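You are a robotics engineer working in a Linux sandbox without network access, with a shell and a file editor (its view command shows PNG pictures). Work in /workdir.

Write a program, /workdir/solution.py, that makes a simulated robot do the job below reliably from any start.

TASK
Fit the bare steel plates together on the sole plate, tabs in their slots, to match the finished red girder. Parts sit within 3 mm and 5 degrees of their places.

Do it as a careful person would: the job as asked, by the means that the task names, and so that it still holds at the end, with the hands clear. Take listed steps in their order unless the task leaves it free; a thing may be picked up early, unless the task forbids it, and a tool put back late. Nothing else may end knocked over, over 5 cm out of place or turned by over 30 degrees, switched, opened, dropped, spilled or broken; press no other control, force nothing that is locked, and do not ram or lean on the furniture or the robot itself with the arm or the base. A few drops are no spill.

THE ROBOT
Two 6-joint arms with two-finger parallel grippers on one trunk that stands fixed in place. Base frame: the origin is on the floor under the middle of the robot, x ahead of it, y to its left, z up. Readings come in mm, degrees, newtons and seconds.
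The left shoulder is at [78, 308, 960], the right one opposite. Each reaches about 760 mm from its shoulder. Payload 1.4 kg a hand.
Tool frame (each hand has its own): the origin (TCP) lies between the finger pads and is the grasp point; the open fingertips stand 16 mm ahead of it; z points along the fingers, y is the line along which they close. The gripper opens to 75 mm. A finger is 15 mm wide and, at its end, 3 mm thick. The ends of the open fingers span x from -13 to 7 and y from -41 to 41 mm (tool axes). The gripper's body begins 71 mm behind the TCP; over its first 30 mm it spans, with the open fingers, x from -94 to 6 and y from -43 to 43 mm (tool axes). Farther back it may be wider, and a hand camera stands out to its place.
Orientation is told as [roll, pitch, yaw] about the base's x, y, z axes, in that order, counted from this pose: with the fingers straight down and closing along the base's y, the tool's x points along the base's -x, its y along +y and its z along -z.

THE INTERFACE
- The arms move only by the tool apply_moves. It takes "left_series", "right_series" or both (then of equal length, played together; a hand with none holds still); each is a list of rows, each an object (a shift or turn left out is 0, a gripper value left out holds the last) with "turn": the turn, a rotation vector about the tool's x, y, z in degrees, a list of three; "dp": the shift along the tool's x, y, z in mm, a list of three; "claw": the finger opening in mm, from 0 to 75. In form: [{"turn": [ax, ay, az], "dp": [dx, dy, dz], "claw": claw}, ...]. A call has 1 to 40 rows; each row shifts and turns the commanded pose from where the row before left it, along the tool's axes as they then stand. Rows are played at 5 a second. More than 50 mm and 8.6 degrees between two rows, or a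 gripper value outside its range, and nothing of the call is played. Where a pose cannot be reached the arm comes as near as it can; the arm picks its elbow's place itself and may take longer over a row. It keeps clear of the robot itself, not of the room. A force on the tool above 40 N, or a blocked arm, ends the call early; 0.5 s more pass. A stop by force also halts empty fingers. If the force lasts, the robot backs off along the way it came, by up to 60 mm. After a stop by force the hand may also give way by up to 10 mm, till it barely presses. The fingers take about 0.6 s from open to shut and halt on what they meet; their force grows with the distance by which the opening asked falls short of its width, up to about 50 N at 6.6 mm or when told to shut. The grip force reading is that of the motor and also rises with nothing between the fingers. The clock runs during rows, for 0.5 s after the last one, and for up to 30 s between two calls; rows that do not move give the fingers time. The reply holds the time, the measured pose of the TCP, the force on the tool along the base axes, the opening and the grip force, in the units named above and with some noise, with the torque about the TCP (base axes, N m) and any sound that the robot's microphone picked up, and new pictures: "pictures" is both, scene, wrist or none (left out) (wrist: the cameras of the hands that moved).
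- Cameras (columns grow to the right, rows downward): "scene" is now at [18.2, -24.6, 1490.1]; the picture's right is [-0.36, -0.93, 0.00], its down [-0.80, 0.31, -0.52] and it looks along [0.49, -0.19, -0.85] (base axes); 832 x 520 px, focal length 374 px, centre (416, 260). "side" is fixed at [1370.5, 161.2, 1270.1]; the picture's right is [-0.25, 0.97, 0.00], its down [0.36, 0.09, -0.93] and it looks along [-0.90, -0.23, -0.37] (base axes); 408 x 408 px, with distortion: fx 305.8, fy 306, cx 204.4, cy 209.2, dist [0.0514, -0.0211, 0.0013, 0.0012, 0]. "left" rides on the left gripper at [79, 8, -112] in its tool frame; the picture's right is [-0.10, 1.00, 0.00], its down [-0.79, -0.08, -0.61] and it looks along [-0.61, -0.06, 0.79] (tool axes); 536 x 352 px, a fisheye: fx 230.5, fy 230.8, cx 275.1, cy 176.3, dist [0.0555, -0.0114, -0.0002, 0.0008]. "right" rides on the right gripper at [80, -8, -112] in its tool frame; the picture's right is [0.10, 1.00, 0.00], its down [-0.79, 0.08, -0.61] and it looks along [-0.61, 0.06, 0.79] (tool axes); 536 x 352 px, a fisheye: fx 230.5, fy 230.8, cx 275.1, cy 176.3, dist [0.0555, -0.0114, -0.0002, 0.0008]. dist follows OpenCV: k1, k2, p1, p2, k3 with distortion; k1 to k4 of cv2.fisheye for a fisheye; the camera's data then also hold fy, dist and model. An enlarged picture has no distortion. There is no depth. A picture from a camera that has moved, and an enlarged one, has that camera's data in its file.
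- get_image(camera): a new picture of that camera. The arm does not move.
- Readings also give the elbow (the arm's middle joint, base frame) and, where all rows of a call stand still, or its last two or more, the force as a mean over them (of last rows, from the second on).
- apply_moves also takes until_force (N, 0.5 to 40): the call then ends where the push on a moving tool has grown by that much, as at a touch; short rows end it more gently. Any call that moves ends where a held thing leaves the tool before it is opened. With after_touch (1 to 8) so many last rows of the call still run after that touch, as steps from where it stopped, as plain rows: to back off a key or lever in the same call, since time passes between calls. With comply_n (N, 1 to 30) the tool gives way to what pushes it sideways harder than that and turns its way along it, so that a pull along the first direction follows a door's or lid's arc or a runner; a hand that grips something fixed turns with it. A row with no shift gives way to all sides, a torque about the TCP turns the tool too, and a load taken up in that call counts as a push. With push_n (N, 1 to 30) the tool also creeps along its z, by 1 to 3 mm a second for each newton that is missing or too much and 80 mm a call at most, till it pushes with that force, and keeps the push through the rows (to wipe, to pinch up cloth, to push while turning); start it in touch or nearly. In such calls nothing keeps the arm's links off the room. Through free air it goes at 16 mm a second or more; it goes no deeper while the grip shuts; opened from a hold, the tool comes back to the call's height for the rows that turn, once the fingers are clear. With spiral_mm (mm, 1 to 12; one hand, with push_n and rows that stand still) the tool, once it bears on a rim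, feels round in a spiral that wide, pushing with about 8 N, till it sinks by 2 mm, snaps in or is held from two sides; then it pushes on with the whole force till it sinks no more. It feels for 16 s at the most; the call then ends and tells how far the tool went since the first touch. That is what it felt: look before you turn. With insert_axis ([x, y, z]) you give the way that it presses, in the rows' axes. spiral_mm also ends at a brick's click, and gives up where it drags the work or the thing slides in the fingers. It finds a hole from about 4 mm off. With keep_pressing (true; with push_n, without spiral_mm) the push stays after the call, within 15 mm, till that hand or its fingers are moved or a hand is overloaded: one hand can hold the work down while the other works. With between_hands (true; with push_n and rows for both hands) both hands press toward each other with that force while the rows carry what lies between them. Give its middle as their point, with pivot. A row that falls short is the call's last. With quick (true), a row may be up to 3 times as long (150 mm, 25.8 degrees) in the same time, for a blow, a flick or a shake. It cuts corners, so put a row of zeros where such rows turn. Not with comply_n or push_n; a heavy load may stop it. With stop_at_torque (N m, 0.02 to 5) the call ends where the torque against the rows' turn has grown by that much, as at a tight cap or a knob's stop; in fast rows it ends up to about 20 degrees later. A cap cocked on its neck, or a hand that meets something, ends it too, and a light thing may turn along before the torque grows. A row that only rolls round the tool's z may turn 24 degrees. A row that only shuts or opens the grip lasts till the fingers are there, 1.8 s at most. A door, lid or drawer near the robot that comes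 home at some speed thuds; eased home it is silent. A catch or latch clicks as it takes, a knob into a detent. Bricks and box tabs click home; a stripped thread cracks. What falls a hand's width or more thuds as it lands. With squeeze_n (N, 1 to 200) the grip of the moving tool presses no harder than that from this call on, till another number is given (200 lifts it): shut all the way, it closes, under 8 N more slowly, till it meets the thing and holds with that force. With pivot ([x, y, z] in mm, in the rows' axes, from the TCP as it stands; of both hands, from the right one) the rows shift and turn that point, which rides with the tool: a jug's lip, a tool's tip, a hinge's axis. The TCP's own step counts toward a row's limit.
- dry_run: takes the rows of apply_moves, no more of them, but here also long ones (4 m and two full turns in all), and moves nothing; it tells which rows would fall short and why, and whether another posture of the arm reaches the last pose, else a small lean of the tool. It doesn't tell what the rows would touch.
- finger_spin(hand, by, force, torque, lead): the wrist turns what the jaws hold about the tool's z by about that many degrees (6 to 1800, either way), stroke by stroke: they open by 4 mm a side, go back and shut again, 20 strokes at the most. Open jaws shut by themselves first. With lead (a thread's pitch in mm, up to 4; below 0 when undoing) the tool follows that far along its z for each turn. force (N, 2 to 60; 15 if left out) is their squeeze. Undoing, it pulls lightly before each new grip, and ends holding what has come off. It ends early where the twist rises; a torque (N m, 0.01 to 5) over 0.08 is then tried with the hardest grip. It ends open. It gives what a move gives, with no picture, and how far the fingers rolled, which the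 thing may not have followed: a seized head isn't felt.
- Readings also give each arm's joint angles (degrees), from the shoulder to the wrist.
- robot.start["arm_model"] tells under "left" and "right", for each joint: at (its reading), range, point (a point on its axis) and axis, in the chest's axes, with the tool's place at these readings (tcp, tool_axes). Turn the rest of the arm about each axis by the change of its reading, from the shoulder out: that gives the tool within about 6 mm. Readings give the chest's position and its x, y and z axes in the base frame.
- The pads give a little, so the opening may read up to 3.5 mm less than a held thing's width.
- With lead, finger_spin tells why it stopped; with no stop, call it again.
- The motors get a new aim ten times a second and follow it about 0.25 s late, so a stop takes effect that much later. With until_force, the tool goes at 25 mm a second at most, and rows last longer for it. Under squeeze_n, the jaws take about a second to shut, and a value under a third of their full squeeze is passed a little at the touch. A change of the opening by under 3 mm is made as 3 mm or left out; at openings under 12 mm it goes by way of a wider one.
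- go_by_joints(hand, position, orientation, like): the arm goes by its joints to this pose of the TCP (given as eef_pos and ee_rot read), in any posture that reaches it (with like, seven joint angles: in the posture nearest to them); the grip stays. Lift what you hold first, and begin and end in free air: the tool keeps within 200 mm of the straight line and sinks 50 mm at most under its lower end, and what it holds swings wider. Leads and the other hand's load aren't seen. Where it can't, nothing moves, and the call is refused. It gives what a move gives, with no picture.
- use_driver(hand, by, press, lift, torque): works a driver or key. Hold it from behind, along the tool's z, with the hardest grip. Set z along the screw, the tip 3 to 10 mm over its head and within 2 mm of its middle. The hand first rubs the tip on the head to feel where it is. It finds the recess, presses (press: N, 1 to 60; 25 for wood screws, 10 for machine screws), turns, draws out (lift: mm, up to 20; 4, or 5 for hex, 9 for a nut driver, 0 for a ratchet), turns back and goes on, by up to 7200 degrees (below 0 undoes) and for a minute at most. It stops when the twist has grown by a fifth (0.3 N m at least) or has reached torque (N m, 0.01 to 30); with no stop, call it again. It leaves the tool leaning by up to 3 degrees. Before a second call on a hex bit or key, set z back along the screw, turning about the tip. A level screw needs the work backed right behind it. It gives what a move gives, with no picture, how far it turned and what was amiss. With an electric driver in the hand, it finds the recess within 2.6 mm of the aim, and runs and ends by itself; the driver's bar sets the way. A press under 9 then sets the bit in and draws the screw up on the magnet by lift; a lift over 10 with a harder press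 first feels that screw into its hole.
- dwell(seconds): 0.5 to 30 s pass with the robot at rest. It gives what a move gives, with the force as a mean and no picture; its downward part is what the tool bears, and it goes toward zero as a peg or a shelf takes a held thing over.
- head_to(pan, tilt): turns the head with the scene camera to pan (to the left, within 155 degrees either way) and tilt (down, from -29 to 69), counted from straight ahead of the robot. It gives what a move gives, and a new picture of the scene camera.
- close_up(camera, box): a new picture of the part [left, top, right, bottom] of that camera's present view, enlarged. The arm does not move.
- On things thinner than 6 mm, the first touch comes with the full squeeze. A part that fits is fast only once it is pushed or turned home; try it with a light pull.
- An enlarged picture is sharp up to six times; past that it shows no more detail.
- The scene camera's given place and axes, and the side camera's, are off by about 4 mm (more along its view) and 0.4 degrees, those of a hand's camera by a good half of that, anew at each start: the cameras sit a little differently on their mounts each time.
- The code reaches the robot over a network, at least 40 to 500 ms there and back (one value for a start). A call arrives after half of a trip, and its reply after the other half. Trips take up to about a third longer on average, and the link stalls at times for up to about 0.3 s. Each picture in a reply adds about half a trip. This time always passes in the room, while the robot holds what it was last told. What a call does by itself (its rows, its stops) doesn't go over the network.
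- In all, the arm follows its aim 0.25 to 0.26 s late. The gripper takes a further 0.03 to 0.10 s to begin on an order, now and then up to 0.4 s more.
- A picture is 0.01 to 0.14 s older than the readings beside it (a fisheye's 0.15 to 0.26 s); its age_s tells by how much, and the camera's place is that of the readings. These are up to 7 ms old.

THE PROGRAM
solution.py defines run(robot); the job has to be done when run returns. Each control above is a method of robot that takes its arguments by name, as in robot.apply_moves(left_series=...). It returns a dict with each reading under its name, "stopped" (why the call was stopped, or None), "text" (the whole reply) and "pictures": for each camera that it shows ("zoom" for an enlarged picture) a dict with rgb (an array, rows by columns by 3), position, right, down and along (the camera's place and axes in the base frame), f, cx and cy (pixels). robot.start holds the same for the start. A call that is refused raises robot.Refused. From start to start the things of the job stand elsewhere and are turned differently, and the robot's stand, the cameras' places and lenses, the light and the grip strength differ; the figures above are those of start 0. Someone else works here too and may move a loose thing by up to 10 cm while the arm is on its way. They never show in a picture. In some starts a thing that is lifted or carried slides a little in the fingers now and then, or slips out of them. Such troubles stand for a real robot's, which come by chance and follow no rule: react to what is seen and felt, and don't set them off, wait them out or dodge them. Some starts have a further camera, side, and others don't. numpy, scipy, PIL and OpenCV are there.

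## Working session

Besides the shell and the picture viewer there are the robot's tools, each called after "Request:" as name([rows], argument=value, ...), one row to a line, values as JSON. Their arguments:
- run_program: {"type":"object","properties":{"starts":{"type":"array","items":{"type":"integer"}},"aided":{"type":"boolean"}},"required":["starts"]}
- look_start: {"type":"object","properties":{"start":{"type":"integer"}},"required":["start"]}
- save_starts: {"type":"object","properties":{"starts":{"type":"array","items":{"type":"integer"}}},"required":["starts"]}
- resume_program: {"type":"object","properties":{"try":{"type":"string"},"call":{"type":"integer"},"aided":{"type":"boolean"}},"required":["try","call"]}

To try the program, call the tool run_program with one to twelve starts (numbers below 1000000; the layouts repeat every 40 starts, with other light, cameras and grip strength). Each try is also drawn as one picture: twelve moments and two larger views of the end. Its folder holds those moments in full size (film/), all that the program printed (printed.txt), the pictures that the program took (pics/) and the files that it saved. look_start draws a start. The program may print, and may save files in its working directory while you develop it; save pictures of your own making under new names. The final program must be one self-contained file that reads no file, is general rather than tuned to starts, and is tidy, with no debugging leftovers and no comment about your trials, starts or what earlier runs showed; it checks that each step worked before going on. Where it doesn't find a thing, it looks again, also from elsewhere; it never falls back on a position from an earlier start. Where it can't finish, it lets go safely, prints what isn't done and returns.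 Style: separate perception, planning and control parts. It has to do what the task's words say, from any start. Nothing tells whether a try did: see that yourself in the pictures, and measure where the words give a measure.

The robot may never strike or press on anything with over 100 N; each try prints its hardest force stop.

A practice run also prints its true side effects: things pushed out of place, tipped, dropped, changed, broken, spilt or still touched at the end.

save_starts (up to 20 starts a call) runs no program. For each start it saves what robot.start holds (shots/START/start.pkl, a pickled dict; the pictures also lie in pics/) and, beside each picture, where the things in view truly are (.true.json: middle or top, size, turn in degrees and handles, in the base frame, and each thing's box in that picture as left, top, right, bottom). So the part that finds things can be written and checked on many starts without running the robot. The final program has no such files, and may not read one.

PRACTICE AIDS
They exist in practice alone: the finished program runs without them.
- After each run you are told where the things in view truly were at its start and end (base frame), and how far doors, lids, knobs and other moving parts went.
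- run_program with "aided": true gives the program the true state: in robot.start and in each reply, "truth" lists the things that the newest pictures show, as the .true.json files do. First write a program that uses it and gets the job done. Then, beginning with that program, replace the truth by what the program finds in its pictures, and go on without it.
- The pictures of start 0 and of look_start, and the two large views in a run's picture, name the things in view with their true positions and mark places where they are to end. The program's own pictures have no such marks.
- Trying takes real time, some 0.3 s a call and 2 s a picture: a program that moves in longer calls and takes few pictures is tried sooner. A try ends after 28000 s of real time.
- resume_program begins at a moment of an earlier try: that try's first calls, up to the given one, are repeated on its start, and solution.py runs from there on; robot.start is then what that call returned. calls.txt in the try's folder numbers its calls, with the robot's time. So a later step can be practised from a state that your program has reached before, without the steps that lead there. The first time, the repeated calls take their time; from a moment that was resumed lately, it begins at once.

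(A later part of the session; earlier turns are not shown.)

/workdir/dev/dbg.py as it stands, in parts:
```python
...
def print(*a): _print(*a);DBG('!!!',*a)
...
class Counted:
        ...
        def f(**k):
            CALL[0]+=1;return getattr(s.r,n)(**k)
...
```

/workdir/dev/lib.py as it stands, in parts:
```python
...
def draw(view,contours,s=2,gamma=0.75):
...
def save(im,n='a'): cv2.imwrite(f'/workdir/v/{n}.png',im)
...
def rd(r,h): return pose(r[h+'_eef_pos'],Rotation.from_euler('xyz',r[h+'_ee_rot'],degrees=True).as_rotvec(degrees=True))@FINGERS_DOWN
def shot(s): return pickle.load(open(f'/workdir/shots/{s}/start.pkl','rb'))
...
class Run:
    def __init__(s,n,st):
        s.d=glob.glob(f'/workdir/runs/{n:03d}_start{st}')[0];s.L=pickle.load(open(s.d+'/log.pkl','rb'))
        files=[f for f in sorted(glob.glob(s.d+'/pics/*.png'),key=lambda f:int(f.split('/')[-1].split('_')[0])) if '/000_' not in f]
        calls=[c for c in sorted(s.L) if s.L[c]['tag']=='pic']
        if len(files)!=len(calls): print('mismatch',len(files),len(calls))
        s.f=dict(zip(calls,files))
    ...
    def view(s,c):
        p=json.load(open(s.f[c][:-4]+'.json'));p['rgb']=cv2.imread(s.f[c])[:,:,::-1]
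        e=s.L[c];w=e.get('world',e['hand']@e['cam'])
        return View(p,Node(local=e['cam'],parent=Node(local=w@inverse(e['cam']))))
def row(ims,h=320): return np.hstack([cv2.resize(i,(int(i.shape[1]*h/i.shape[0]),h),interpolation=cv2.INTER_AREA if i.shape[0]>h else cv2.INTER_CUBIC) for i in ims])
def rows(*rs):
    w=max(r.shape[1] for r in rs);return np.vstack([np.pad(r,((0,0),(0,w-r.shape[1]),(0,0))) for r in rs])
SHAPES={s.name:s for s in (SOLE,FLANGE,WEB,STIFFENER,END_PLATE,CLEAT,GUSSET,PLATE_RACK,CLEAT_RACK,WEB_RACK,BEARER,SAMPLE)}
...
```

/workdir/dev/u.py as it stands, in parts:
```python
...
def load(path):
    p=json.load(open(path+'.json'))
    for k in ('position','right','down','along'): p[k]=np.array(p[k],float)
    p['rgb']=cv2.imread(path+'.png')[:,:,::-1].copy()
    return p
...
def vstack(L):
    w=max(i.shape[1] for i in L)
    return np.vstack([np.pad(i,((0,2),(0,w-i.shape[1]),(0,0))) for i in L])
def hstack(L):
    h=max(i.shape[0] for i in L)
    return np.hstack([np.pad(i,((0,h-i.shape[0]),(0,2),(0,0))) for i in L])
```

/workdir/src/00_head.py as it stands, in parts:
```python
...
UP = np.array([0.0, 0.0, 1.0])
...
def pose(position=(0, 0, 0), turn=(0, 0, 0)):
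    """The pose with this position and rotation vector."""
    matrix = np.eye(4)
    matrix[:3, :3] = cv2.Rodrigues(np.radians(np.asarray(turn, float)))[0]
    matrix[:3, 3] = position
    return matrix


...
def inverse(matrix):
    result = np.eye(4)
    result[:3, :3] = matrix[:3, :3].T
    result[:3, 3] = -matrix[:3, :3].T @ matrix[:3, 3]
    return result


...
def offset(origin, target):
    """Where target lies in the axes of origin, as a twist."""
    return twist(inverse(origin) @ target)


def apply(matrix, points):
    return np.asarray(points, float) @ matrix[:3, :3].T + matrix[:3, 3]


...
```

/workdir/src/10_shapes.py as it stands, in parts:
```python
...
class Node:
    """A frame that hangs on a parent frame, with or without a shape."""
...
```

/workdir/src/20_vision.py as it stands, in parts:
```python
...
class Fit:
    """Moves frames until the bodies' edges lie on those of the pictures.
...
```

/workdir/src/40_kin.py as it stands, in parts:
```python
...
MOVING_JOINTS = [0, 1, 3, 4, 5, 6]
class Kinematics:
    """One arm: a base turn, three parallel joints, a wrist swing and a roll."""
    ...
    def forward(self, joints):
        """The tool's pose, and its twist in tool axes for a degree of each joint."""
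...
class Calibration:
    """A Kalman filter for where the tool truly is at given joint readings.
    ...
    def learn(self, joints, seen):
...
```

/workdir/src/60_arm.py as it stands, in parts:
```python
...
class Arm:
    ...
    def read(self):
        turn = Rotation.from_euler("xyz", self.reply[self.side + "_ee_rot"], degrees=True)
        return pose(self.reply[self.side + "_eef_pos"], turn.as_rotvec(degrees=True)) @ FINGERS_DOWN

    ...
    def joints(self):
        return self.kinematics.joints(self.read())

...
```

```bash
cd /workdir; cat > dev/lg.sh <<'E'
#!/bin/bash
# lg.sh run start from to [regex]
awk -v a=$3 -v b=$4 '$1 ~ /^[0-9]+$/ {c=$1} c>=a && c<=b' /workdir/runs/$(printf %03d $1)_start$2/out.txt | grep -E "${5:-.}" | sed -E 's/ +/ /g; s/\[ /[/g; s/ \]/]/g; s/\. / /g; s/\.\]/]/g' | cut -c1-${W:-130}
E
chmod +x dev/lg.sh; dev/lg.sh 16 76 165 217
```

```text
165 look jump [-0.3 -0.2 -0.2 -0.5 0 0.2] 0.83 264
 grasp dev [0.2 -0.1 1 -0.1 0.3 -0.1]
166 r [283.7 -62.7 803.3 -0.6 -10.2 90.4] err [1.1 0.2 0.2 -0.5 0.1 0.2] F [0.8, 1.0, -5.4] w 58.0 
167 r [429 -82.9 862.4 0.1 -10.4 103.2] err [0.6 -0 1 0 -0.1 -0.1] F [-1.1, -0.8, -5.6] w 58.0 
168 look jump [-1.5 1 2.4 0.7 -0.3 -0.1] 0.72 70
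171 l [222.2 458.9 982.8 -0.4 -27.7 -13.8] err [-0.4 0.6 0.1 0.1 -0 -0] F [-0.2, 0.3, -0.3] w 27.7 
172 look jump [2 0.1 1.9 -0.2 -0.6 0.2] 0.64 923
173 watch [76, 157, 139, 211] [-1.7 -2.3 -0.5 -0.1 0.2 -0] 0.49 941
 inhand [0.2 0.2 -0.1 -0.2 -0 0.1] [[0.77, 0.71, 0.57]]
174 r [428.8 -82.8 838.6 0.3 -10.2 103.2] err [0.2 0.1 0.1 0 0.1 0.1] F [-0.2, 0.4, -5.2] w 58.0 
175 look jump [2 0.5 -1.7 0.8 -0.1 -0.3] 0.82 70
176 r [427.9 -82 834.7 0.7 -10.2 102.8] err [-0.7 0.9 -3.7 0.4 0.1 -0.3] F [0.9, 0.0, -6.5] w 58.0 
177 look jump [-1.3 -1.3 0.7 -0.9 0.5 -0] 0.79 87
178 r [428.7 -84.1 839.1 0.1 -10.1 103.4] err [0.1 -1.1 0.5 -0.2 0.1 0.3] F [-0.5, 0.4, -5.8] w 58.0 
180 r [428.8 -84.1 839.2 0.1 -10.1 103.4] err [0.2 -1.1 0.6 -0.2 0.1 0.3] F [-1.2, -0.8, -5.2] w 58.0 
182 r [428.9 -84.1 839.2 0.1 -10.1 103.4] err [0.3 -1.1 0.6 -0.2 0.1 0.3] F [-0.7, 0.8, -6.5] w 58.0 
184 r [428.9 -84.2 839.2 0.1 -10.1 103.4] err [0.3 -1.2 0.6 -0.2 0.1 0.3] F [0.4, -0.5, -5.1] w 58.0 
184 look jump [1.4 1.9 -1.3 1.4 -1.1 0.2] 0.8 72
185 r [428.4 -82.7 839.8 0.2 -10.6 103] err [-0.2 0.2 1.2 -0.1 -0.3 -0.2] F [-0.6, -1.9, -5.7] w 58.0 
186 look jump [2.1 -2.8 -4.3 -0.3 -1.9 0.2] 0.74 81
187 r [426 -81.6 827.3 0.6 -10.2 103.1] err [-2.5 1.3 -2.6 0.3 0.1 0] F [0.6, -0.1, -3.2] w 58.0 
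188 look jump [1.3 2.3 -3.8 0.1 -0.9 0.1] 0.69 130
 miss [4 0.4 -3.8 0.4 -0.9 0.2]
189 r [427.3 -80.2 823.6 0.3 -10.9 103.3] err [-1.2 2.7 -3.6 0.1 -0.7 0.2] F [-1.8, -1.2, -3.8] w 58.0 
190 look jump [0.4 0 -0.5 0.2 0.9 -0] 0.69 151
 miss [2.8 0.2 -3.9 0.2 0.3 0.2]
191 r [427.5 -79.9 822.8 0.7 -10.2 103.4] err [-0.2 0.3 -0.3 0.2 -0.2 0.1] F [-0.7, -0.9, -0.3] w 58.0 
192 r [427.9 -80 823.1 0.7 -10.3 103.3] err [0.2 0.2 0 0.2 -0.3 -0] F [-1.1, -0.8, -0.5] w 75.0 
193 r [428.1 -80.7 859.7 0.7 -10.4 103.3] err [0.2 -0.7 -1.4 -0 -0.1 -0] F [-0.2, 0.2, 0.7] w 75.0 
194 look jump [5.7 -1.2 7.1 3.5 2.3 -0.7] 0.58 348
195 watch [79, 153, 142, 200] [-0.3 -0.9 2.5 0.1 0 -0.1] 0.38 1138
RESULT flange plate [0.2 -0.5 0.5 -2.3 -0.4 -0.7] ['0.70', '0.15']
!!! Trouble: the flange plate did not stay in its place.
ck 195 take_stock
196 r [434.3 -81.7 867.3 4.1 -8 102.6] err [0.5 0.2 0.4 -0.1 -0 -0] F [1.9, 1.9, 0.8] w 75.0 
197 r [436.2 -81.2 901.1 4.1 -8.1 102.6] err [2 0.6 -1.1 -0 -0.1 -0] F [0.6, 1.2, 0.4] w 75.0 
198 r [236 -470.6 1002.4 0.1 -31.3 13.1] err [1 -0.4 0.6 -0.3 -0.3 -0.1] F [0.9, -1.0, 1.2] w 75.0 
 confirm sole plate [0.4 4.7 0 0 0 -0.7] 0.32
 confirm end plate [0.2 0.5 -0.1 0.1 -0.2 -0] 0.72
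 confirm end plate [0.5 0.9 -0.3 0.1 -0.1 -0.1] 0.76
 confirm gusset [-0.4 0 -0.1 0.1 0.3 -0.1] 0.79
 confirm cleat [-0.5 0.1 -0.2 0.2 0.2 -0] 0.75
 confirm cleat [-0.2 -0 -0.1 0 -0 0] 0.75
 confirm gusset [-0.4 0.1 -0.1 0.2 0.4 -0.2] 0.78
 confirm flange plate [1.4 5.1 0.7 -10.8 0.9 -0.3] 0.84
 confirm sole plate [0.4 -0 0 0 0 0] 0.79
ck 204 fill 4
===== flange plate right [-17.2 -0 9.8 0 -10 180] 58 sole
205 r [236 -470.5 1002.3 0.1 -31.2 13.1] err [1 -0.3 0.5 -0.3 -0.2 -0.1] F [0.7, -0.2, 0.1] w 75.0 
206 r [429.9 -115 883.9 13.4 -10.1 -80] err [1.1 0.8 0.2 0.1 0.1 0.3] F [0.1, -0.9, -0.2] w 75.0 
207 look jump [8.8 2.1 -1.9 -2.4 -0.9 0] 0.45 289
 seen 0.26 151
!!! Trouble: the flange plate is not where it was.
ck 207 take_stock
208 r [439.1 -112.5 882.3 11.2 -11 -79.8] err [0.4 0.4 0.3 0.1 -0 0.1] F [-2.1, -0.9, -0.5] w 75.0 
209 r [439.5 -112.5 916.3 11.1 -11 -80] err [0.5 -0 -1 -0.1 -0 -0.2] F [0.2, -0.9, -1.0] w 75.0 
210 r [240.7 -463.3 1002.9 1.3 -30.7 11.8] err [-0 0.7 -0 -0.1 -0.2 -0.3] F [0.1, -0.3, 0.1] w 75.0 
 confirm sole plate [-0.4 0 0 0 -0 -0.1] 0.75
 confirm end plate [-0 0.1 -0.1 -0 0.1 -0] 0.73
 confirm end plate [-0.2 0.2 -0.2 -0.1 0.1 -0] 0.76
 confirm gusset [0.2 -0.4 -0.1 0.1 0.3 -0] 0.80
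 confirm cleat [0.2 -0.3 -0.2 0.1 0.1 0] 0.75
 confirm cleat [0.1 -0.2 -0.1 0.1 0.1 0] 0.75
 confirm gusset [0.1 -0.2 -0.1 0 0.4 -0] 0.79
 confirm flange plate [0.1 -0 0.3 0.1 0 -0.1] 0.85
ck 214 fill 4
===== flange plate right [-17.2 -0 9.8 0 -10 180] 58 sole
215 r [240.7 -463.3 1002.9 1.4 -30.8 11.8] err [-0 0.7 -0 -0 -0.2 -0.3] F [0.4, -0.7, 0.5] w 75.0 
216 r [427.5 -114.9 881.4 13.2 -10.4 -80.1] err [-1.1 1.3 -2.7 -0.3 -0.1 0.2] F [0.6, -1.4, -0.5] w 75.0 
217 look jump [9.9 -4.1 -1.4 5.5 -0.9 -2.4] 0.18 278
217 look jump [8.3 1.7 4.2 2.9 0.8 -1.6] 0.09 284
217 look jump [1.3 -0.7 8.1 0.2 2.2 -2.6] 0.24 290
!!! Trouble: the right hand's camera does not show the sole plate where it was.
ck 217 take_stock
```

```bash
cd /workdir; W=120 dev/lg.sh 16 52 85 200 'miss|inhand|==|RES|!!|confirm s|watch|grasp'; W=120 dev/lg.sh 16 52 168 184 '^[0-9]'
```

```text
85 watch [88, 138, 137, 196] [-0.4 -0 0.7 0 0 0] 0.56 989
RESULT web [-0.1 0.2 0.4 0 -0.1 0.2] ['0.64', '0.54']
===== stiffener right [-31 0 53.3 0 -30 0] 6.0 sole
 grasp dev [0.9 -0.3 -0.1 0.2 -0 -0.1]
99 watch [79, 142, 137, 220] [0.3 -0.4 0 -0.1 -0.1 0] 0.61 718
 inhand [-0.6 0.1 -0.3 -0.1 0.2 -0] [[0.63, 0.68, 0.67]]
 miss [-0.1 -0.3 54.3 0.2 -0.1 0.1]
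 miss [-0.5 -0.7 38.4 0 -0 0.3]
 miss [-4.3 -0.1 22.9 -0.5 0.9 0.2]
112 watch [80, 142, 137, 213] [-0.3 1.3 -2.7 -0 0.2 -0] 0.41 668
 inhand [-0 0.1 0.6 -0.1 -0.3 0.2] [[0.49, 0.61, 0.61], [0.49, 0.61, 0.61], [0.49, 0.61, 0.61], [0.53, 0.47, 0.02]]
 miss [1.8 -0 55.4 0.3 -0.5 -0.1]
 miss [1.5 0.2 39.3 0.4 -0.8 -0.2]
 miss [3.6 0.3 32.3 0.5 -1.3 -0.3]
 miss [-0.9 0.3 31.8 -0.2 0 0.2]
 miss [3.2 0.1 32.1 -0.2 -0.1 -0.1]
 miss [-4.2 1.3 21.4 -0.5 -0.2 -0.3]
130 watch [83, 142, 137, 212] [0.2 0.7 -1.7 -0.1 0.1 -0] 0.44 776
 inhand [1.7 -0.2 0.8 0.1 -2 -0.4] [[0.53, 0.72, 0.22], [0.45, 0.38, 0.57], [0.52, 0.72, 0.04], [0.55, 0.02]]
 miss [-1.4 0.3 58.2 0.4 0.7 0.4]
 miss [-2.5 0 39.2 -0.3 -5.6 -0.7]
 miss [-3.1 0.1 28.1 -0.6 -7 -0.2]
 miss [0.2 -0.2 3.7 -0.2 -0 0]
 miss [1.9 -1.3 2.1 0.5 0.1 0.1]
 miss [1.3 -0.8 1.8 -0.3 -1.3 -0.4]
 miss [1.1 -0.1 1.9 0 -0.6 -0]
155 watch [84, 142, 137, 193] [0.9 -3 6.2 0.1 -0.6 0.2] 0.53 1036
RESULT stiffener [0.7 -1 0 -1 -0.3 -0.3] ['0.47', '0.54']
===== stiffener right [-31.3 0 49.7 0 -50 0] 6.0 sole
 grasp dev [-1.9 3.1 2.7 -1.5 -1.9 -3.4]
!!! Trouble: the right hand's camera does not show the sole plate where it was.
 confirm sole plate [0.1 0 -0 0 -0 -0] 0.70
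 confirm stiffener [0.1 0.5 -0.1 0 -0 0.1] 0.76
===== stiffener right [-27.5 -6.1 47.8 2.3 -48.1 1.6] 6.0 sole
183 watch [65, 148, 129, 201] [-0.2 -2.1 3.1 -0 -0.3 0.1] 0.51 730
 inhand [0.7 -0.7 -11.9 -0.4 7.9 -1] [[0.3, 0.27, 0.12], [0.33, 0.25, 0.44], [0.35, 0.29, 0.09], [0.34, 0.01]]
!!! Trouble: stopped in row 17 (right hand): the arm was blocked; the commanded pose is now the measured one.
 confirm sole plate [0.3 -2.5 -0 0 0 1.1] 0.66
 confirm stiffener [-0 0 -0.1 -0 0.1 -0] 0.77
===== stiffener right [-36 -6.3 55.2 2.5 -56 2.5] 6.0 sole
195 watch [77, 148, 129, 229] [-0.1 0.4 -2 -0 0.3 -0.1] 0.54 735
 inhand [-2 -0.5 3.5 0.1 2.3 -0.2] [[0.42, 0.32, 0.48], [0.4, 0.3, 0.65], [0.44, 0.32, 0.41], [0.4, 0.34, 0.04]]
168 r [469.7 143.8 793.9 2.3 -49 1.6] err [0.8 -4.6 -1.4 -2.1 -0.1 1.4] F [0.8, 0.8, 0.2] w 5.6 
169 look jump [2.8 -0.9 -0.2 -0.1 0.8 0.1] 0.4 1151
170 r [472.4 145 820.5 3.5 -48.1 0.8] err [-0.1 2.3 -0.9 1.4 0.1 -0.9] F [0.2, -0.3, -2.5] w 5.6 
171 r [510.9 -175.9 901.7 8 -51 14.5] err [4.3 23.9 13.2 6.3 -2.5 -1] F [1.0, 4.5, -1.1] w 5.6 
172 look jump [-5.1 5 -6.7 -7.6 5.7 6.6] 0.13 350
172 look jump [-10 0.9 -11 -5.5 6.5 4.5] 0.16 373
172 look jump [-18.4 0.7 -33.2 0.7 6.4 -3] 0.33 415
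173 r [509.9 -172.8 992 8.4 -50.6 14.7] err [-1.2 3 0.6 0.3 0.4 0.3] F [-0.6, -0.9, -2.5] w 5.6 
174 r [259.7 -515 1034.3 -0.4 -32.1 16] err [2 2.3 3.3 -0.5 -0.3 0.5] F [-0.6, -0.8, -1.4] w 5.6 
180 r [487.4 -208.6 873.6 1.1 -42.8 15.1] err [-18.8 -9.2 -15.5 -2 5.2 0.7] F [-3.4, -1.3, -1.2] w 5.6 
181 look jump [-6.9 4.6 -8.2 -3.8 4.3 3.7] 0.13 470
181 look jump [-1.4 -6.8 -17.8 -4.2 7.4 4.8] 0.13 451
181 look jump [-22.6 -4.6 -35 -1 4.3 -2.7] 0.52 392
183 watch [65, 148, 129, 201] [-0.2 -2.1 3.1 -0 -0.3 0.1] 0.51 730
184 r [446.9 -219.9 823.4 2.3 -40.9 14.3] err [-46.9 -17.7 -53.9 -1.5 15.1 -0.5] F [0.3, 0.2, -2.0] w 5.6 stopped in row
```

View /workdir/runs/016_start52/film.png

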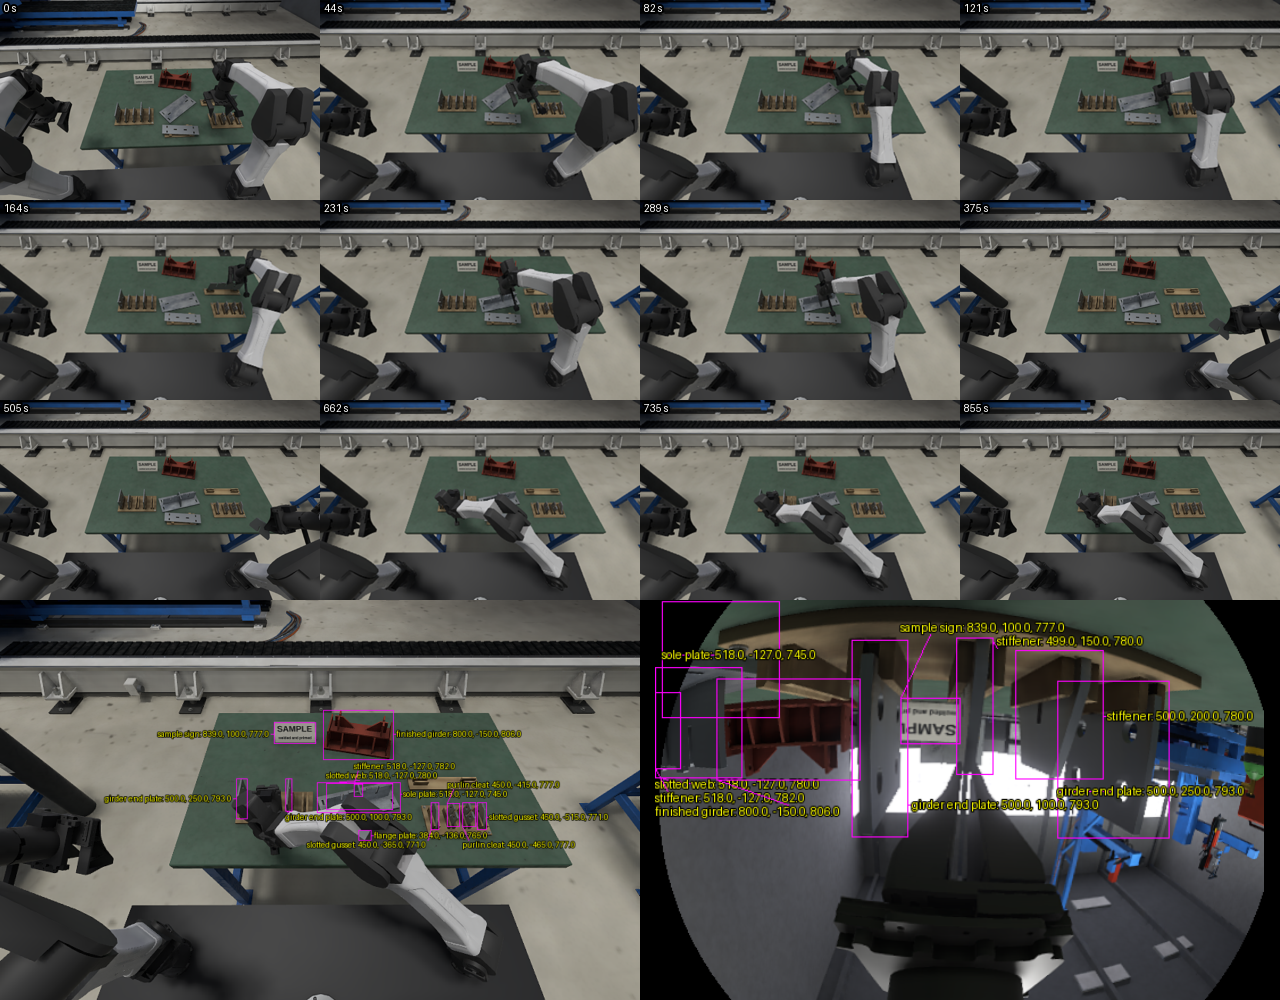

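```bash
cd /workdir; W=120 dev/lg.sh 16 52 156 168 '^[0-9]'; W=120 dev/lg.sh 16 52 100 110 '^[0-9]'; cd dev; cat > q.py <<'E'
from lib import *
R=Run(16,52)
for c in (23,60,90,110,130,150,158,162,166,168,170,171,173):
    while R.L.get(c,{}).get('tag')!='move' or R.L[c]['hand']!='right': c+=1
    e=R.L[c];print(c,e['state'].round(1),'q',np.array(e['reply']['right_joint angles'])[MOVING_JOINTS],'aim',e['aim'].round(1))
E
python3 q.py | sed -E 's/ +/ /g'
```

```text
156 r [488.6 -136.6 838 -0.1 -28 13.6] err [-0.9 0.3 -0.3 -0.1 0.4 0.1] F [0.7, -0.1, -0.7] w 27.6 
157 r [469.8 150.3 852.4 -0.2 -50 0.3] err [-1.1 1.4 2.2 -0.1 0 0.2] F [0.2, 0.2, 0.3] w 27.6 
158 look jump [-0.6 -2.9 11.8 4.5 -6.6 -8.4] 0.29 886
158 look jump [11.1 -8.2 24.1 1.2 -0.8 -0.6] 0.62 771
159 r [468.4 149.7 826 0.5 -50.3 -0.2] err [-0.5 1.3 -0.1 0.3 -0.3 -0.1] F [-3.7, -6.2, 0.1] w 27.6 
160 look jump [0.2 1.2 -0.1 0 1.2 0.5] 0.31 1147
160 look jump [4.8 4.6 2.9 -0.7 0.5 0.6] 0.65 1150
161 r [467.7 146.4 821.4 -0.4 -49.4 0] err [-1 -1.6 -4.6 -0.8 0.6 0.3] F [0.8, 2.6, -0.1] w 27.6 
162 look jump [-0.9 -0.3 -2.1 -0.1 0.1 0.1] 0.65 1143
163 r [469 148.6 827.2 0.2 -50.2 0] err [-0 -0 1.1 0 -0.2 0.2] F [0.1, 0.4, -0.4] w 27.6 
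164 look jump [-0.6 -0.2 0.2 0.1 -0 -0] 0.65 1142
165 r [470.5 149.2 797.5 1.1 -50.4 -1] err [1.4 0.6 2.3 0.9 -0.3 -0.8] F [-0.8, -1.1, 0.8] w 27.6 
166 look jump [1.6 -3.3 1.2 3.2 1.3 1.2] 0.38 1138
167 r [469.2 147.4 795 3.8 -48.7 0.7] err [0.2 -1 -0.3 -0.6 0.3 0.5] F [-0.3, -1.1, 0.8] w 27.6 
168 r [469.7 143.8 793.9 2.3 -49 1.6] err [0.8 -4.6 -1.4 -2.1 -0.1 1.4] F [0.8, 0.8, 0.2] w 5.6 
100 r [486.7 -136.1 872 0.4 -30.2 13.5] err [-0.3 0.3 0.7 0.4 -0 -0.1] F [0.5, 0.3, -1.1] w 5.6 
101 look jump [0.1 -0.2 0.6 -0.1 -0.1 -0.1] 0.79 457
102 r [486.5 -136.9 855.8 0 -30.2 13.7] err [-0.4 -0.5 0.5 0.1 -0.1 0.1] F [-0.6, -0.1, -1.3] w 5.6 
103 look jump [0.3 -0 -0.2 0.1 -0.1 -0.1] 0.79 457
104 r [486.7 -136.6 839.8 -0 -30.2 14] err [-0.2 -0.3 1.2 -0 -0 0.4] F [0.1, 0.0, -1.1] w 5.6 
105 look jump [-0.2 -0.7 0 0 -0 -0.2] 0.79 439
106 r [483.1 -137.2 824.9 -0.2 -29.1 14.1] err [-3.7 -0.7 -5.4 -0.2 1 0.6] F [-0.6, 0.9, -1.7] w 5.6 
107 look jump [0.3 0.3 -0.1 -0.4 -0.2 -0.1] 0.58 419
108 r [483.6 -136.7 826.3 -0.7 -29.4 14.6] err [0.1 0.3 -2.4 -0.2 -0.1 0.6] F [-0.3, 0.9, -2.2] w 5.6 
109 r [486.3 -137.6 869.6 -0.2 -29.9 14] err [-0.6 -1.1 -1.8 -0.2 0.3 0.4] F [0.2, 0.7, -2.6] w 5.6 
110 look jump [0 1 -0.4 0 0.7 0.3] 0.59 454
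mismatch 268 264
23 [ 1.1 0.6 0.4 2.5 3.3 -0.6 13.1 0.5 1.2 -0.5 -0.1 0.3 0.1 0.2 -0. ] q [ -0.3 55.4 61.6 36.4 69.9 -33.4] aim [ -0.2 55.3 61.6 36.4 70. -33.4]
61 [ 1.6 0.8 0.2 2.9 3.1 -0.1 13.5 -2.8 -0.1 -0.9 0.1 0.6 0.2 0.4 -0. ] q [-21.2 49.3 65.4 32.2 76.9 -17.1] aim [-21.2 49.2 66.2 31.6 76.9 -17.1]
91 [ 1.3 0.3 0. 3.3 3.2 -0.5 16.9 -3.3 -2.8 -1.2 0.8 1. 0.2 0.4 -0.1] q [ 44. 51.2 72.6 29.8 107.5 41.8] aim [ 44. 51.4 72.4 29.9 107.5 41.7]
114 [ 1.5 0.7 0.2 3.4 3.5 -0.3 16.8 -0.2 0.7 -1.5 1. 1.1 0.2 0.4 -0.1] q [ 20.9 24.6 105.2 15.7 90.8 8.4] aim [ 21.1 24.6 105.2 16. 90.9 8.3]
132 [ 1.6 2.4 0.4 6.2 3.3 0.8 45.1 7.8 12.7 -3.4 1.6 -4.9 0.5 0.8 -0.1] q [ 21.1 18.9 110.3 14. 90.3 7.3] aim [ 21. 18.7 111. 12.9 90.4 7.1]
151 [ 0.9 12. -6.1 -1.9 2.4 -0.8 -5.1 -9. 46.5 -1.3 -0.1 -5.4 0.5 -0.4 -0. ] q [ 21.4 31.9 106.9 9.1 91.2 8.4] aim [ 21.4 32.1 106.8 9.2 91.1 8.4]
159 [ 0. 10. -5.5 -2. 2.2 -1.9 -2.2 -13.9 47.7 -3.6 -0.3 -3.4 0.3 -0.3 -0. ] q [ 56. 62.6 51.4 29.3 126.9 45.3] aim [ 55.8 62.7 50.9 30. 126.7 45.4]
163 [-0.3 9.4 -6.3 -0.1 1.6 -2.3 0.3 -7.4 42.1 -2.7 0.1 -3.1 0.4 -0.3 -0.1] q [ 55.9 59.5 57.8 25.3 127. 45.2] aim [ 56. 59.9 57.1 25.9 127. 45.6]
167 [ -0.9 10.3 -6. -3.9 -2.3 -4.8 -2. -19.4 50.4 -4.7 -0.5 -3.7 0.1 -0. -0.1] q [ 56.2 64.1 56.3 22.6 127.1 45.9] aim [ 56.3 63.9 56.8 21.9 127.3 46. ]
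168 [ -0.9 10.3 -6. -3.9 -2.3 -4.8 -2. -19.4 50.4 -4.7 -0.5 -3.7 0.1 -0. -0.1] q [ 56.1 64.1 56.5 22.9 127.9 45.6] aim [ 56.3 63.9 56.8 21.9 127.3 46. ]
170 [ -1. 9.8 -5.6 -2.8 -2.5 -4.4 2. -17.1 49.8 -5.1 -0.9 -3.1 -0.3 0. -0.1] q [ 56.1 60.6 57.5 24.8 127.4 45.7] aim [ 56.1 60.8 56.6 26. 127.9 45.5]
171 [ -1. 9.8 -5.6 -2.8 -2.5 -4.4 2. -17.1 49.8 -5.1 -0.9 -3.1 -0.3 0. -0.1] q [ 15.9 13.8 128.5 -14.8 85.1 4.7] aim [ 14.9 14.2 129.3 -13. 89.6 3.7]
173 [ -1. 9.8 -5.6 -2.8 -2.5 -4.4 2. -17.1 49.8 -5.1 -0.9 -3.1 -0.3 0. -0.1] q [ 16.2 3.1 118.8 6. 84.8 4.8] aim [ 15.9 3. 119.2 5.4 85.1 4.7]
```

```bash
cd /workdir/dev; python3 - <<'E'
s=open('lib.py').read()
a=s.index("        calls=[c for c in sorted(s.L)");b=s.index("        if len(files)!=")
s=s[:a]+"        calls=[int(l.split()[0]) for l in open(s.d+'/calls.txt') if l.split()[-1] in ('get_image','close_up','head_to')]\n"+s[b:]
open('lib.py','w').write(s)
E
cat > q.py <<'E'
from lib import *
data={}
for st in (41,42,43,44,45,46,47,49,52,76):
    R=Run(16,st);last={};P={'left':[],'right':[]};D=[]
    names={}
    n=None
    for l in open(R.d+'/out.txt'):
        w=l.split()
        if l.startswith('====='): n=w[1]
        if w and w[0].isdigit():
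            names[int(w[0])]=n
            if w[1]=='look': R.L[int(w[0])]['sup']=(float(w[-2]),int(w[-1]))
    for c in range(1,max(R.L)+1):
        e=R.L.get(c)
        if e and e['tag']=='move': last[e['hand']]=e
        elif c in R.f:
            h=R.f[c][:-4].split('_')[-1]
            if h in P:
                p=json.load(open(R.f[c][:-4]+'.json'));D.append((c,h,apply(inverse(rd(last[h]['reply'],h)),p['position'])))
                if e and 'sup' in e:
                    K=Kinematics(shot(st%40),h) if not P[h] else P[h][0]['K']
                    P[h].append(dict(c=c,K=K,q=K.joints(rd(last[h]['reply'],h)),T=e['world']@inverse(e['cam']),sup=e['sup'],w=last[h]['reply'][h+'_width'],name=names[c],heading=last[h]['heading'],give=last[h]['give'],cmd=K.joints(last[h]['cmd'])))
    data[st]=P
    for h in P:
        d=np.array([x[2] for x in D if x[1]==h]);n=np.linalg.norm(d-np.median(d,0),axis=1);print(st,h,np.median(d,0),np.percentile(n,(50,90,99)),end=' ')
    print()
    if st==76: print([(c,x.round(1)) for c,h,x in D if 175<c<187])
pickle.dump(data,open('cal.pkl','wb'))
E
python3 q.py
```

```text
41 left [  78.94    7.44 -112.27] [0.55 0.82 1.26] 41 right [  79.07   -7.63 -112.45] [0.37 0.57 0.79] 
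42 left [  79.3     8.11 -112.26] [0.29 0.52 1.4 ] 42 right [  79.35   -7.94 -112.42] [0.33 0.58 0.72] 
43 left [  79.6     7.6  -112.64] [0.33 0.67 0.98] 43 right [  78.98   -7.88 -112.34] [0.35 0.66 1.03] 
44 left [  79.62    7.95 -112.5 ] [0.29 0.52 1.18] 44 right [  79.25   -8.06 -112.37] [0.3  0.48 0.71] 
45 left [  79.69    8.17 -112.59] [0.28 0.48 0.59] 45 right [  79.22   -8.04 -112.51] [0.36 0.59 0.71] 
46 left [  78.7     7.44 -112.14] [0.32 0.56 0.74] 46 right [  79.11   -7.62 -112.64] [0.49 0.72 0.91] 
47 left [  78.93    7.33 -112.17] [0.28 0.4  0.98] 47 right [  78.99   -7.72 -112.45] [0.39 0.73 1.21] 
49 left [  79.33    8.24 -112.44] [0.47 0.81 1.  ] 49 right [  79.33   -8.04 -112.59] [0.32 0.56 0.79] 
52 left [  79.3     7.25 -112.13] [0.32 0.79 0.9 ] 52 right [  79.     -7.71 -111.99] [0.29 0.51 1.29] 
76 left [  79.      7.82 -112.01] [0.33 0.58 1.29] 76 right [  79.32   -7.58 -112.49] [0.29 0.52 0.66] 
[(177, array([  79.3,   -7.6, -112.4])), (179, array([  78.9,   -7.4, -112.6])), (181, array([  78.9,   -7.4, -112.5])), (183, array([  78.9,   -7.3, -112.5])), (186, array([  79.2,   -7.6, -112.5]))]
```

```bash
cd /workdir/dev; cat > q.py <<'E'
from lib import *
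data=pickle.load(open('cal.pkl','rb'))
W={'web':6.4,'stiffener':2.3,'end':3.7,'flange':5.6,'cleat':1.2,'gusset':1.1}
def regs(K,e,st,mode):
    tool,J=K.forward(e['q']+st[:6])
    cols=[J,np.vstack([tool[:3,:3].T,np.zeros((3,3))]),np.eye(6)]
    up=UP@tool[:3,:3]
    tq=(np.degrees(up@J[:3])+np.cross((-30,0,-120),up)@J[3:])/300
    if 'g' in mode: cols.append(J*tq)
    if 'h' in mode: cols.append(J*e['heading'])
    if 'l' in mode: cols.append(J*e['give'])
    if 'd' in mode: cols.append(J*np.tanh((e['cmd']-e['q'])/0.15))
    return np.hstack(cols),J
def evalu(mode,loc=(.2,.15,.15,.3,.3,.3),base=0.3,L=40,walk=0.0,SP=None):
    E=[];S=[]
    for st,P in data.items():
        for h,P_ in P.items():
            K=P_[0]['K']
            if mode=='old':
                C=Calibration(K);ql=None
                for i,e in enumerate(P_):
                    if st in(52,76) and e['c']>108 or e['sup'][1]<150: continue
                    if i>1: E.append(np.r_[np.linalg.norm(e['q']-ql),offset(C.tool(e['q']),e['T'])])
                    C.learn(e['q'],e['T']);ql=e['q']
                continue
            sp=np.r_[Calibration.SPREAD if SP is None else SP,np.hstack([[]]+[[{'g':.7,'h':.1,'l':.3,'d':.1}[m]]*6 for m in 'ghld' if m in mode])];n=len(sp)
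            x=np.zeros(n+6);Pm=np.diag(np.r_[sp,loc]**2);ql=np.zeros(6)
            for i,e in enumerate(P_):
                if st in(52,76) and e['c']>108 or e['sup'][1]<150: continue
                tr=np.linalg.norm(e['q']-ql);ql=e['q'];keep=np.exp(-base-tr/L)
                F=np.r_[np.ones(n),[keep]*6];x=x*F;Pm=Pm*np.outer(F,F)+np.diag(np.r_[(sp*walk)**2*min(tr/60,1),np.square(loc)*(1-keep**2)])
                def pred(x):
                    H,J=regs(K,e,x,mode);H=np.hstack([H,J]);t=H[:,15:]@x[15:]
                    return pose(x[6:9])@K.forward(e['q']+x[:6])[0]@pose(x[9:12],x[12:15])@pose(t[:3],t[3:]),H
                T,H=pred(x);r=offset(T,e['T'])
                if i>1: E.append(np.r_[tr,r])
                G=Pm@H.T@np.linalg.inv(H@Pm@H.T+np.diag([.2,.2,.2,.05,.05,.05])**2)
                x=x+G@r
                if i<2: x=x+G@offset(pred(x)[0],e['T'])
                Pm-=G@H@Pm
            S.append(x[:n])
    E=np.array(E);f=E[:,0]>20
    def st(e): return '%.2f/%.2f/%.1f mm %.2f deg'%(*np.percentile(np.linalg.norm(e[:,1:4],axis=1),(50,90,99)),np.median(np.linalg.norm(e[:,4:],axis=1)))
    print(mode,loc,base,L,walk,'far',st(E[f]),'near',st(E[~f]));return np.array(S)
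if __name__=='__main__':
    evalu('old');evalu('');evalu('g');evalu('gl');evalu('glh');S=evalu('gld');print(S.mean(0)[15:],S.std(0))
    evalu('gl',base=.05);evalu('gl',base=1);evalu('gl',walk=.05)
E
python3 q.py; cp q.py calq.py
```

```text
old (0.2, 0.15, 0.15, 0.3, 0.3, 0.3) 0.3 40 0.0 far 3.28/6.18/14.7 mm 0.64 deg near 0.94/2.39/4.3 mm 0.21 deg
 (0.2, 0.15, 0.15, 0.3, 0.3, 0.3) 0.3 40 0.0 far 2.57/5.08/10.3 mm 0.53 deg near 1.17/2.37/4.4 mm 0.22 deg
g (0.2, 0.15, 0.15, 0.3, 0.3, 0.3) 0.3 40 0.0 far 2.58/4.86/10.6 mm 0.51 deg near 1.10/2.30/4.5 mm 0.22 deg
gl (0.2, 0.15, 0.15, 0.3, 0.3, 0.3) 0.3 40 0.0 far 2.53/4.81/10.7 mm 0.49 deg near 1.09/2.37/4.5 mm 0.23 deg
glh (0.2, 0.15, 0.15, 0.3, 0.3, 0.3) 0.3 40 0.0 far 2.33/4.61/10.6 mm 0.49 deg near 0.97/2.17/4.4 mm 0.22 deg
gld (0.2, 0.15, 0.15, 0.3, 0.3, 0.3) 0.3 40 0.0 far 2.35/5.00/10.6 mm 0.50 deg near 1.09/2.29/4.6 mm 0.23 deg
[ 0.   -0.18 -0.6  -0.17  0.03  0.    0.   -0.   -0.09 -0.03 -0.14 -0.01 -0.09 -0.03  0.03  0.02  0.01  0.  ] [ 0.64  0.74  0.98  2.55  1.86  1.88 10.93  3.5   4.86  1.65  1.68  3.07  0.2   0.26  0.1   0.    0.38  0.93  0.82  0.4   0.03  0.    0.19  0.47  0.17  0.29  0.04  0.05  0.05  0.06  0.06  0.05  0.03]
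gl (0.2, 0.15, 0.15, 0.3, 0.3, 0.3) 0.05 40 0.0 far 2.53/4.69/10.7 mm 0.48 deg near 0.97/2.34/4.3 mm 0.21 deg
gl (0.2, 0.15, 0.15, 0.3, 0.3, 0.3) 1 40 0.0 far 2.50/5.06/10.9 mm 0.48 deg near 1.48/2.80/5.4 mm 0.30 deg
gl (0.2, 0.15, 0.15, 0.3, 0.3, 0.3) 0.3 40 0.05 far 2.56/5.12/12.0 mm 0.52 deg near 1.01/2.32/4.0 mm 0.22 deg
```

```bash
cd /workdir/dev; cat > q.py <<'E'
from calq import *
evalu('',base=.05);S=evalu('h',base=.05);print(S[:,15:].mean(0),S[:,15:].std(0))
evalu('',base=.05,L=100);evalu('',base=.02,L=100,loc=(.25,.25,.3,.4,.3,.3));evalu('',base=.05,L=60,loc=(.25,.25,.3,.4,.3,.3),walk=.02)
evalu('',base=.05,L=60,loc=(.25,.25,.3,.4,.3,.3),SP=[1,1,1,2.5,2.5,2.5,10,5,5,1.5,1.5,2.5,.3,.3,.3])
E
python3 q.py; W=110 ./lg.sh 16 47 335 400 'miss|inhand|==|RES|!!|seen|grasp| r '
```

```text
 (0.2, 0.15, 0.15, 0.3, 0.3, 0.3) 0.05 40 0.0 far 2.61/5.09/10.3 mm 0.53 deg near 1.00/2.33/4.4 mm 0.20 deg
h (0.2, 0.15, 0.15, 0.3, 0.3, 0.3) 0.05 40 0.0 far 2.37/4.64/10.1 mm 0.54 deg near 0.83/1.95/4.2 mm 0.20 deg
[-0.1  -0.02 -0.02 -0.01 -0.   -0.01] [0.04 0.03 0.04 0.03 0.04 0.02]
 (0.2, 0.15, 0.15, 0.3, 0.3, 0.3) 0.05 100 0.0 far 2.67/5.10/10.2 mm 0.53 deg near 0.98/2.38/4.4 mm 0.20 deg
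 (0.25, 0.25, 0.3, 0.4, 0.3, 0.3) 0.02 100 0.0 far 2.78/5.13/10.6 mm 0.52 deg near 0.94/2.41/4.1 mm 0.20 deg
 (0.25, 0.25, 0.3, 0.4, 0.3, 0.3) 0.05 60 0.02 far 2.64/4.89/10.1 mm 0.54 deg near 0.95/2.32/4.1 mm 0.20 deg
 (0.25, 0.25, 0.3, 0.4, 0.3, 0.3) 0.05 60 0.0 far 2.61/4.77/10.5 mm 0.51 deg near 0.96/2.33/4.2 mm 0.20 deg
335 r [394.5 -266.2 812 -0.4 -30.2 1.6] err [-1.4 0.1 -0 -0.2 -0.2 0.1] F [-0.1, -0.8, 1.3] w 17.7 
337 r [400.7 -265.6 786.9 0.1 -30.8 1.5] err [4.8 0.6 3.2 0.2 -0.8 0] F [-0.9, 0.7, 4.8] w 17.7 
339 r [402.8 -266.1 789.7 1.9 -32.8 1.1] err [6.9 0 6.3 -0.1 -1.7 -0.2] F [-0.8, -0.7, 4.6] w 17.7 
340 r [403 -266 788.6 2 -34.3 1] err [7.1 0.1 5 0 -1.5 -0] F [-3.6, -2.3, 10.5] w 17.7 
341 r [402 -263.5 786.8 2.1 -34.1 1.2] err [6.1 2.7 3.2 0.1 -1.3 0.2] F [-1.4, -0.1, 5.2] w 0.0 
342 r [392.6 -264.4 779.5 2 -32.1 1.3] err [-3.3 2 -4.4 0.2 0.7 0.2] F [-0.3, -0.1, 2.7] w 18.0 
343 r [385 -266 802.6 -0.2 -27.6 1.8] err [-10.9 0.6 -9.8 0.2 2.4 0.3] F [0.1, -1.0, -0.7] w 18.0 
345 r [396.1 -267.9 812 -0.4 -29.6 1.2] err [0.3 -1.7 -0.2 -0.2 0.4 -0.3] F [0.2, 0.4, -0.1] w 18.0 
347 r [395.5 -265.6 783.9 -0.6 -30.2 1.8] err [-0.4 0.7 0.1 -0.4 -0.2 0.3] F [0.5, 0.6, 2.0] w 18.0 
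349 r [394.4 -265.9 782.7 1.8 -30.2 1.3] err [-1.5 0.4 -1.2 0.2 0.5 -0.1] F [-0.6, -0.7, 0.2] w 18.0 
350 r [396.1 -266.1 783.5 1.9 -30.4 1.3] err [0.2 0.2 -0.2 0 -0.2 -0] F [0.3, 0.6, -0.3] w 18.0 
351 r [396 -266.3 783.5 1.8 -30.3 1.2] err [0.1 0 -0.2 0 -0.1 -0.1] F [0.7, 0.4, -0.7] w 0.0 
352 r [397.6 -266.5 784.6 1.9 -30.4 1.2] err [1.7 -0.3 0.9 0 -0.2 -0.1] F [-0.5, 0.0, 0.7] w 18.0 
353 r [396.7 -265 813.2 0 -30.4 1.5] err [0.8 1.3 1.3 0.2 -0.5 0.1] F [-0.1, -0.6, 0.3] w 18.0 
355 r [396.6 -268.2 812.6 -0.3 -30.1 1.2] err [0.7 -2 0.5 -0.1 -0.1 -0.2] F [1.3, 0.6, -0.6] w 18.0 
357 r [396.8 -265.9 812.4 -0.5 -30.1 1.7] err [0.9 0.4 0.3 -0.3 -0.1 0.3] F [0.4, 0.5, -0.6] w 18.0 
359 r [395.5 -266.4 783 0.1 -29.7 1.3] err [-0.3 -0.2 -0.7 0.4 0.2 -0.2] F [-0.1, 0.3, 1.7] w 18.0 
361 r [393.5 -265.8 782.5 2.1 -30.2 0.9] err [-2.3 0.6 -1.4 0.1 0.3 0] F [-0.5, -0.5, -0.5] w 18.0 
362 r [397.6 -266.7 784.6 2.1 -30.5 0.8] err [1.7 -0.5 0.9 -0.1 -0.3 -0] F [-0.2, 0.0, 0.2] w 18.0 
363 r [397.5 -266.5 784.7 2.1 -30.6 0.8] err [1.7 -0.3 1 -0.1 -0.4 -0] F [-1.1, 0.3, 0.2] w 0.0 
364 r [397.4 -266.9 784.9 1.9 -30.3 0.9] err [1.5 -0.7 1.2 -0.2 -0.1 0.1] F [-0.4, -0.3, -0.5] w 18.0 
365 r [397.3 -265.4 813.7 0.2 -30.2 1.4] err [1.4 0.9 1.8 0.4 -0.2 -0.1] F [0.2, -0.5, -0.1] w 18.0 
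367 r [397 -267.9 812.8 -0.8 -30.2 1.6] err [1.1 -1.6 0.8 -0.6 -0.2 0.2] F [0.3, 0.0, -0.4] w 18.0 
369 r [394.6 -266.1 783 -0.2 -30 1.3] err [-1.2 0.3 -0.9 0 0 -0.2] F [-1.1, -0.5, 1.8] w 18.0 
371 r [395.9 -265.6 783.7 0.7 -30.6 0.4] err [0.1 0.7 0 0.3 -0 0] F [-1.0, 0.0, 0.1] w 18.0 
372 r [395.9 -265.9 783.4 0.6 -30.3 0.3] err [0.1 0.4 -0.3 0.3 0.3 -0.1] F [-0.9, -0.3, 0.5] w 0.0 
373 r [396 -265.3 783.4 0.6 -30.3 0.3] err [0.1 1 -0.3 0.3 0.3 -0.1] F [1.0, -0.5, 0.3] w 18.0 
!!! Trouble: the fingers do not get around the gusset.
374 r [395.9 -265.6 783.2 0.6 -30.2 0.3] err [-0.1 -0.3 -0.3 0 0.1 -0] F [-0.7, 0.0, 0.1] w 18.0 
375 r [395.5 -266.6 817.6 0.6 -30.4 0.2] err [-0.3 -1 -0.5 0 -0.2 -0.1] F [-0.5, 0.5, -0.1] w 18.0 
376 r [242.3 -453.6 970.7 0.6 -25.6 7.9] err [-1.1 -0.5 -0.5 -0.4 -0.2 -0.2] F [0.6, -0.1, -0.4] w 18.0 
===== gusset right [-7 0 37.9 0 -30 0] 6.0 sole
380 r [242.3 -453.7 970.8 0.6 -25.6 7.9] err [-1.1 -0.6 -0.4 -0.4 -0.2 -0.2] F [0.5, -0.1, -0.7] w 18.0 
381 r [411.1 -264 838.2 0.1 -29.4 -0.1] err [-0.8 0.2 -0.6 0.1 0.1 -0.1] F [-1.2, 0.4, 0.6] w 18.0 
 seen 0.44 29
383 r [411.5 -266 812.3 0.1 -29.7 0] err [-0.7 -1.5 0.2 -0.1 -0.2 -0.1] F [-0.6, 0.3, -0.1] w 18.0 
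385 r [412.2 -263.5 811.2 0.2 -29.3 0.6] err [0 1 -0.9 0.1 0.2 0.4] F [-0.3, 1.0, 0.3] w 18.0 
387 r [412.6 -263.9 784.4 0.4 -29.5 -0.2] err [0.4 0.5 0.6 0.3 -0 -0.4] F [-0.2, -0.2, 0.3] w 18.0 
389 r [411.9 -264.7 783.2 1.3 -29.3 -0.5] err [-0.2 -0.2 -0.7 0 0 -0] F [0.0, -0.7, 0.3] w 18.0 
390 r [412.2 -261.6 783.3 1.5 -29.3 -0.3] err [-0 3 -0.5 0.2 0 0.2] F [-0.5, -0.2, 0.4] w 5.3 
 grasp dev [1.8 -7.2 -0.7 -2.8 -0.5 -1]
392 r [410.3 -260.9 812.4 1.8 -29.1 0.4] err [-0.4 -1.7 -0.4 -0.4 -0.1 0.4] F [0.2, 0.0, -1.2] w 5.3 
393 r [481.2 4.6 936.9 3.3 -29.3 89.3] err [-0.6 -0.8 -1 0.2 0.2 -0] F [1.1, -0.1, -0.8] w 5.3 
 inhand [-9.6 0.3 -2.3 1.1 2.1 -0.7] [[0.38, 0.39, 0.36], [0.33, 0.35, 0.68], [0.52, 0.38, 0.12], [0.4, 0.11]]
397 r [480.9 13.5 917.6 1.7 -31.7 90.6] err [-0.3 0.1 0.7 -0.2 -0.1 -0.2] F [-3.2, -0.7, -0.4] w 5.3 
399 r [481.1 13.6 917.6 1.7 -31.7 90.6] err [-0.2 0.2 0.7 -0.2 -0.1 -0.2] F [-2.3, -1.6, -1.6] w 5.3 
```

```bash
cd /workdir/dev; cat >> lib.py <<'E'
def overlay(R,c,s=1):
    v=R.view(c);B=[Node(SHAPES[n],w) for n,w in R.L[c]['bodies']]
    F=Fit([v],B,B,{},(2,));im=draw(v,F.contours,s);cv2.putText(im,str(c),(4,18),0,.6,(0,255,255),2);return im
E
cat > ov.py <<'E'
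from lib import *
R=Run(int(sys.argv[1]),int(sys.argv[2]));ims=[overlay(R,int(c),2) for c in sys.argv[4:]];n=int(sys.argv[3])
save(rows(*[row(ims[i:i+n],int(1000/n)) for i in range(0,len(ims),n)]))
E
W=110 ./lg.sh 16 47 328 391 'look|seen|=='; python3 ov.py 16 47 2 334 336 338 386
```

```text
330 look jump [-0.2 1.3 -0.2 -0 0 0.1] 0.68 841
===== gusset right [-9 0 37.9 0 -30 0] 6.0 sole
334 look jump [4.4 5.2 3 -4.1 -0.6 0.3] 0.46 618
 seen 0.55 38
336 look jump [2.3 -0.9 -0.2 -0.7 1.4 -0.4] 0.47 729
338 look jump [-3.2 -2.4 4 1.8 -0.3 -0.1] 0.46 683
344 look jump [3.1 0.9 -3.6 -1.2 1.3 -0.7] 0.49 677
346 look jump [0.2 1.7 0.1 -1.1 -1.2 0.9] 0.47 723
348 look jump [-2.9 -2.6 3.5 2.3 -0.5 -0.4] 0.49 664
354 look jump [1.2 0.9 -1.6 -1.2 0.4 0.2] 0.48 749
356 look jump [1.7 1.4 -1.8 -1.1 0.7 0.2] 0.5 733
358 look jump [0.5 0.3 0.3 -0.2 0.1 0.1] 0.48 724
360 look jump [-2.4 -2.4 2.8 1.9 -0.8 -0.5] 0.48 666
366 look jump [1.4 0.7 -2.2 -1.5 0.5 0.2] 0.48 752
368 look jump [0.3 1.5 -0.3 -0.7 -0.3 0.3] 0.48 730
370 look jump [0.2 -2.3 0.7 0.6 -0.6 -0.9] 0.46 674
===== gusset right [-7 0 37.9 0 -30 0] 6.0 sole
382 look jump [-3.1 8.1 -1.1 0.2 -2.1 0.7] 0.3 555
382 look jump [-3.1 8.1 -1.1 0.2 -2.1 0.7] 0.3 555
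382 look jump [-3.6 2.3 2.8 0.4 -0.7 0.5] 0.39 557
 seen 0.44 29
384 look jump [-0.8 -1.3 -0.3 0.6 -0 0.7] 0.46 698
386 look jump [0.7 -1.4 -0.9 -0 0.7 -0.3] 0.47 696
388 look jump [-1 -0.6 1.9 0.9 0.3 -0.3] 0.46 692
391 look jump [-1.5 2.4 1.5 0.7 0.2 0.3] 0.46 651
```

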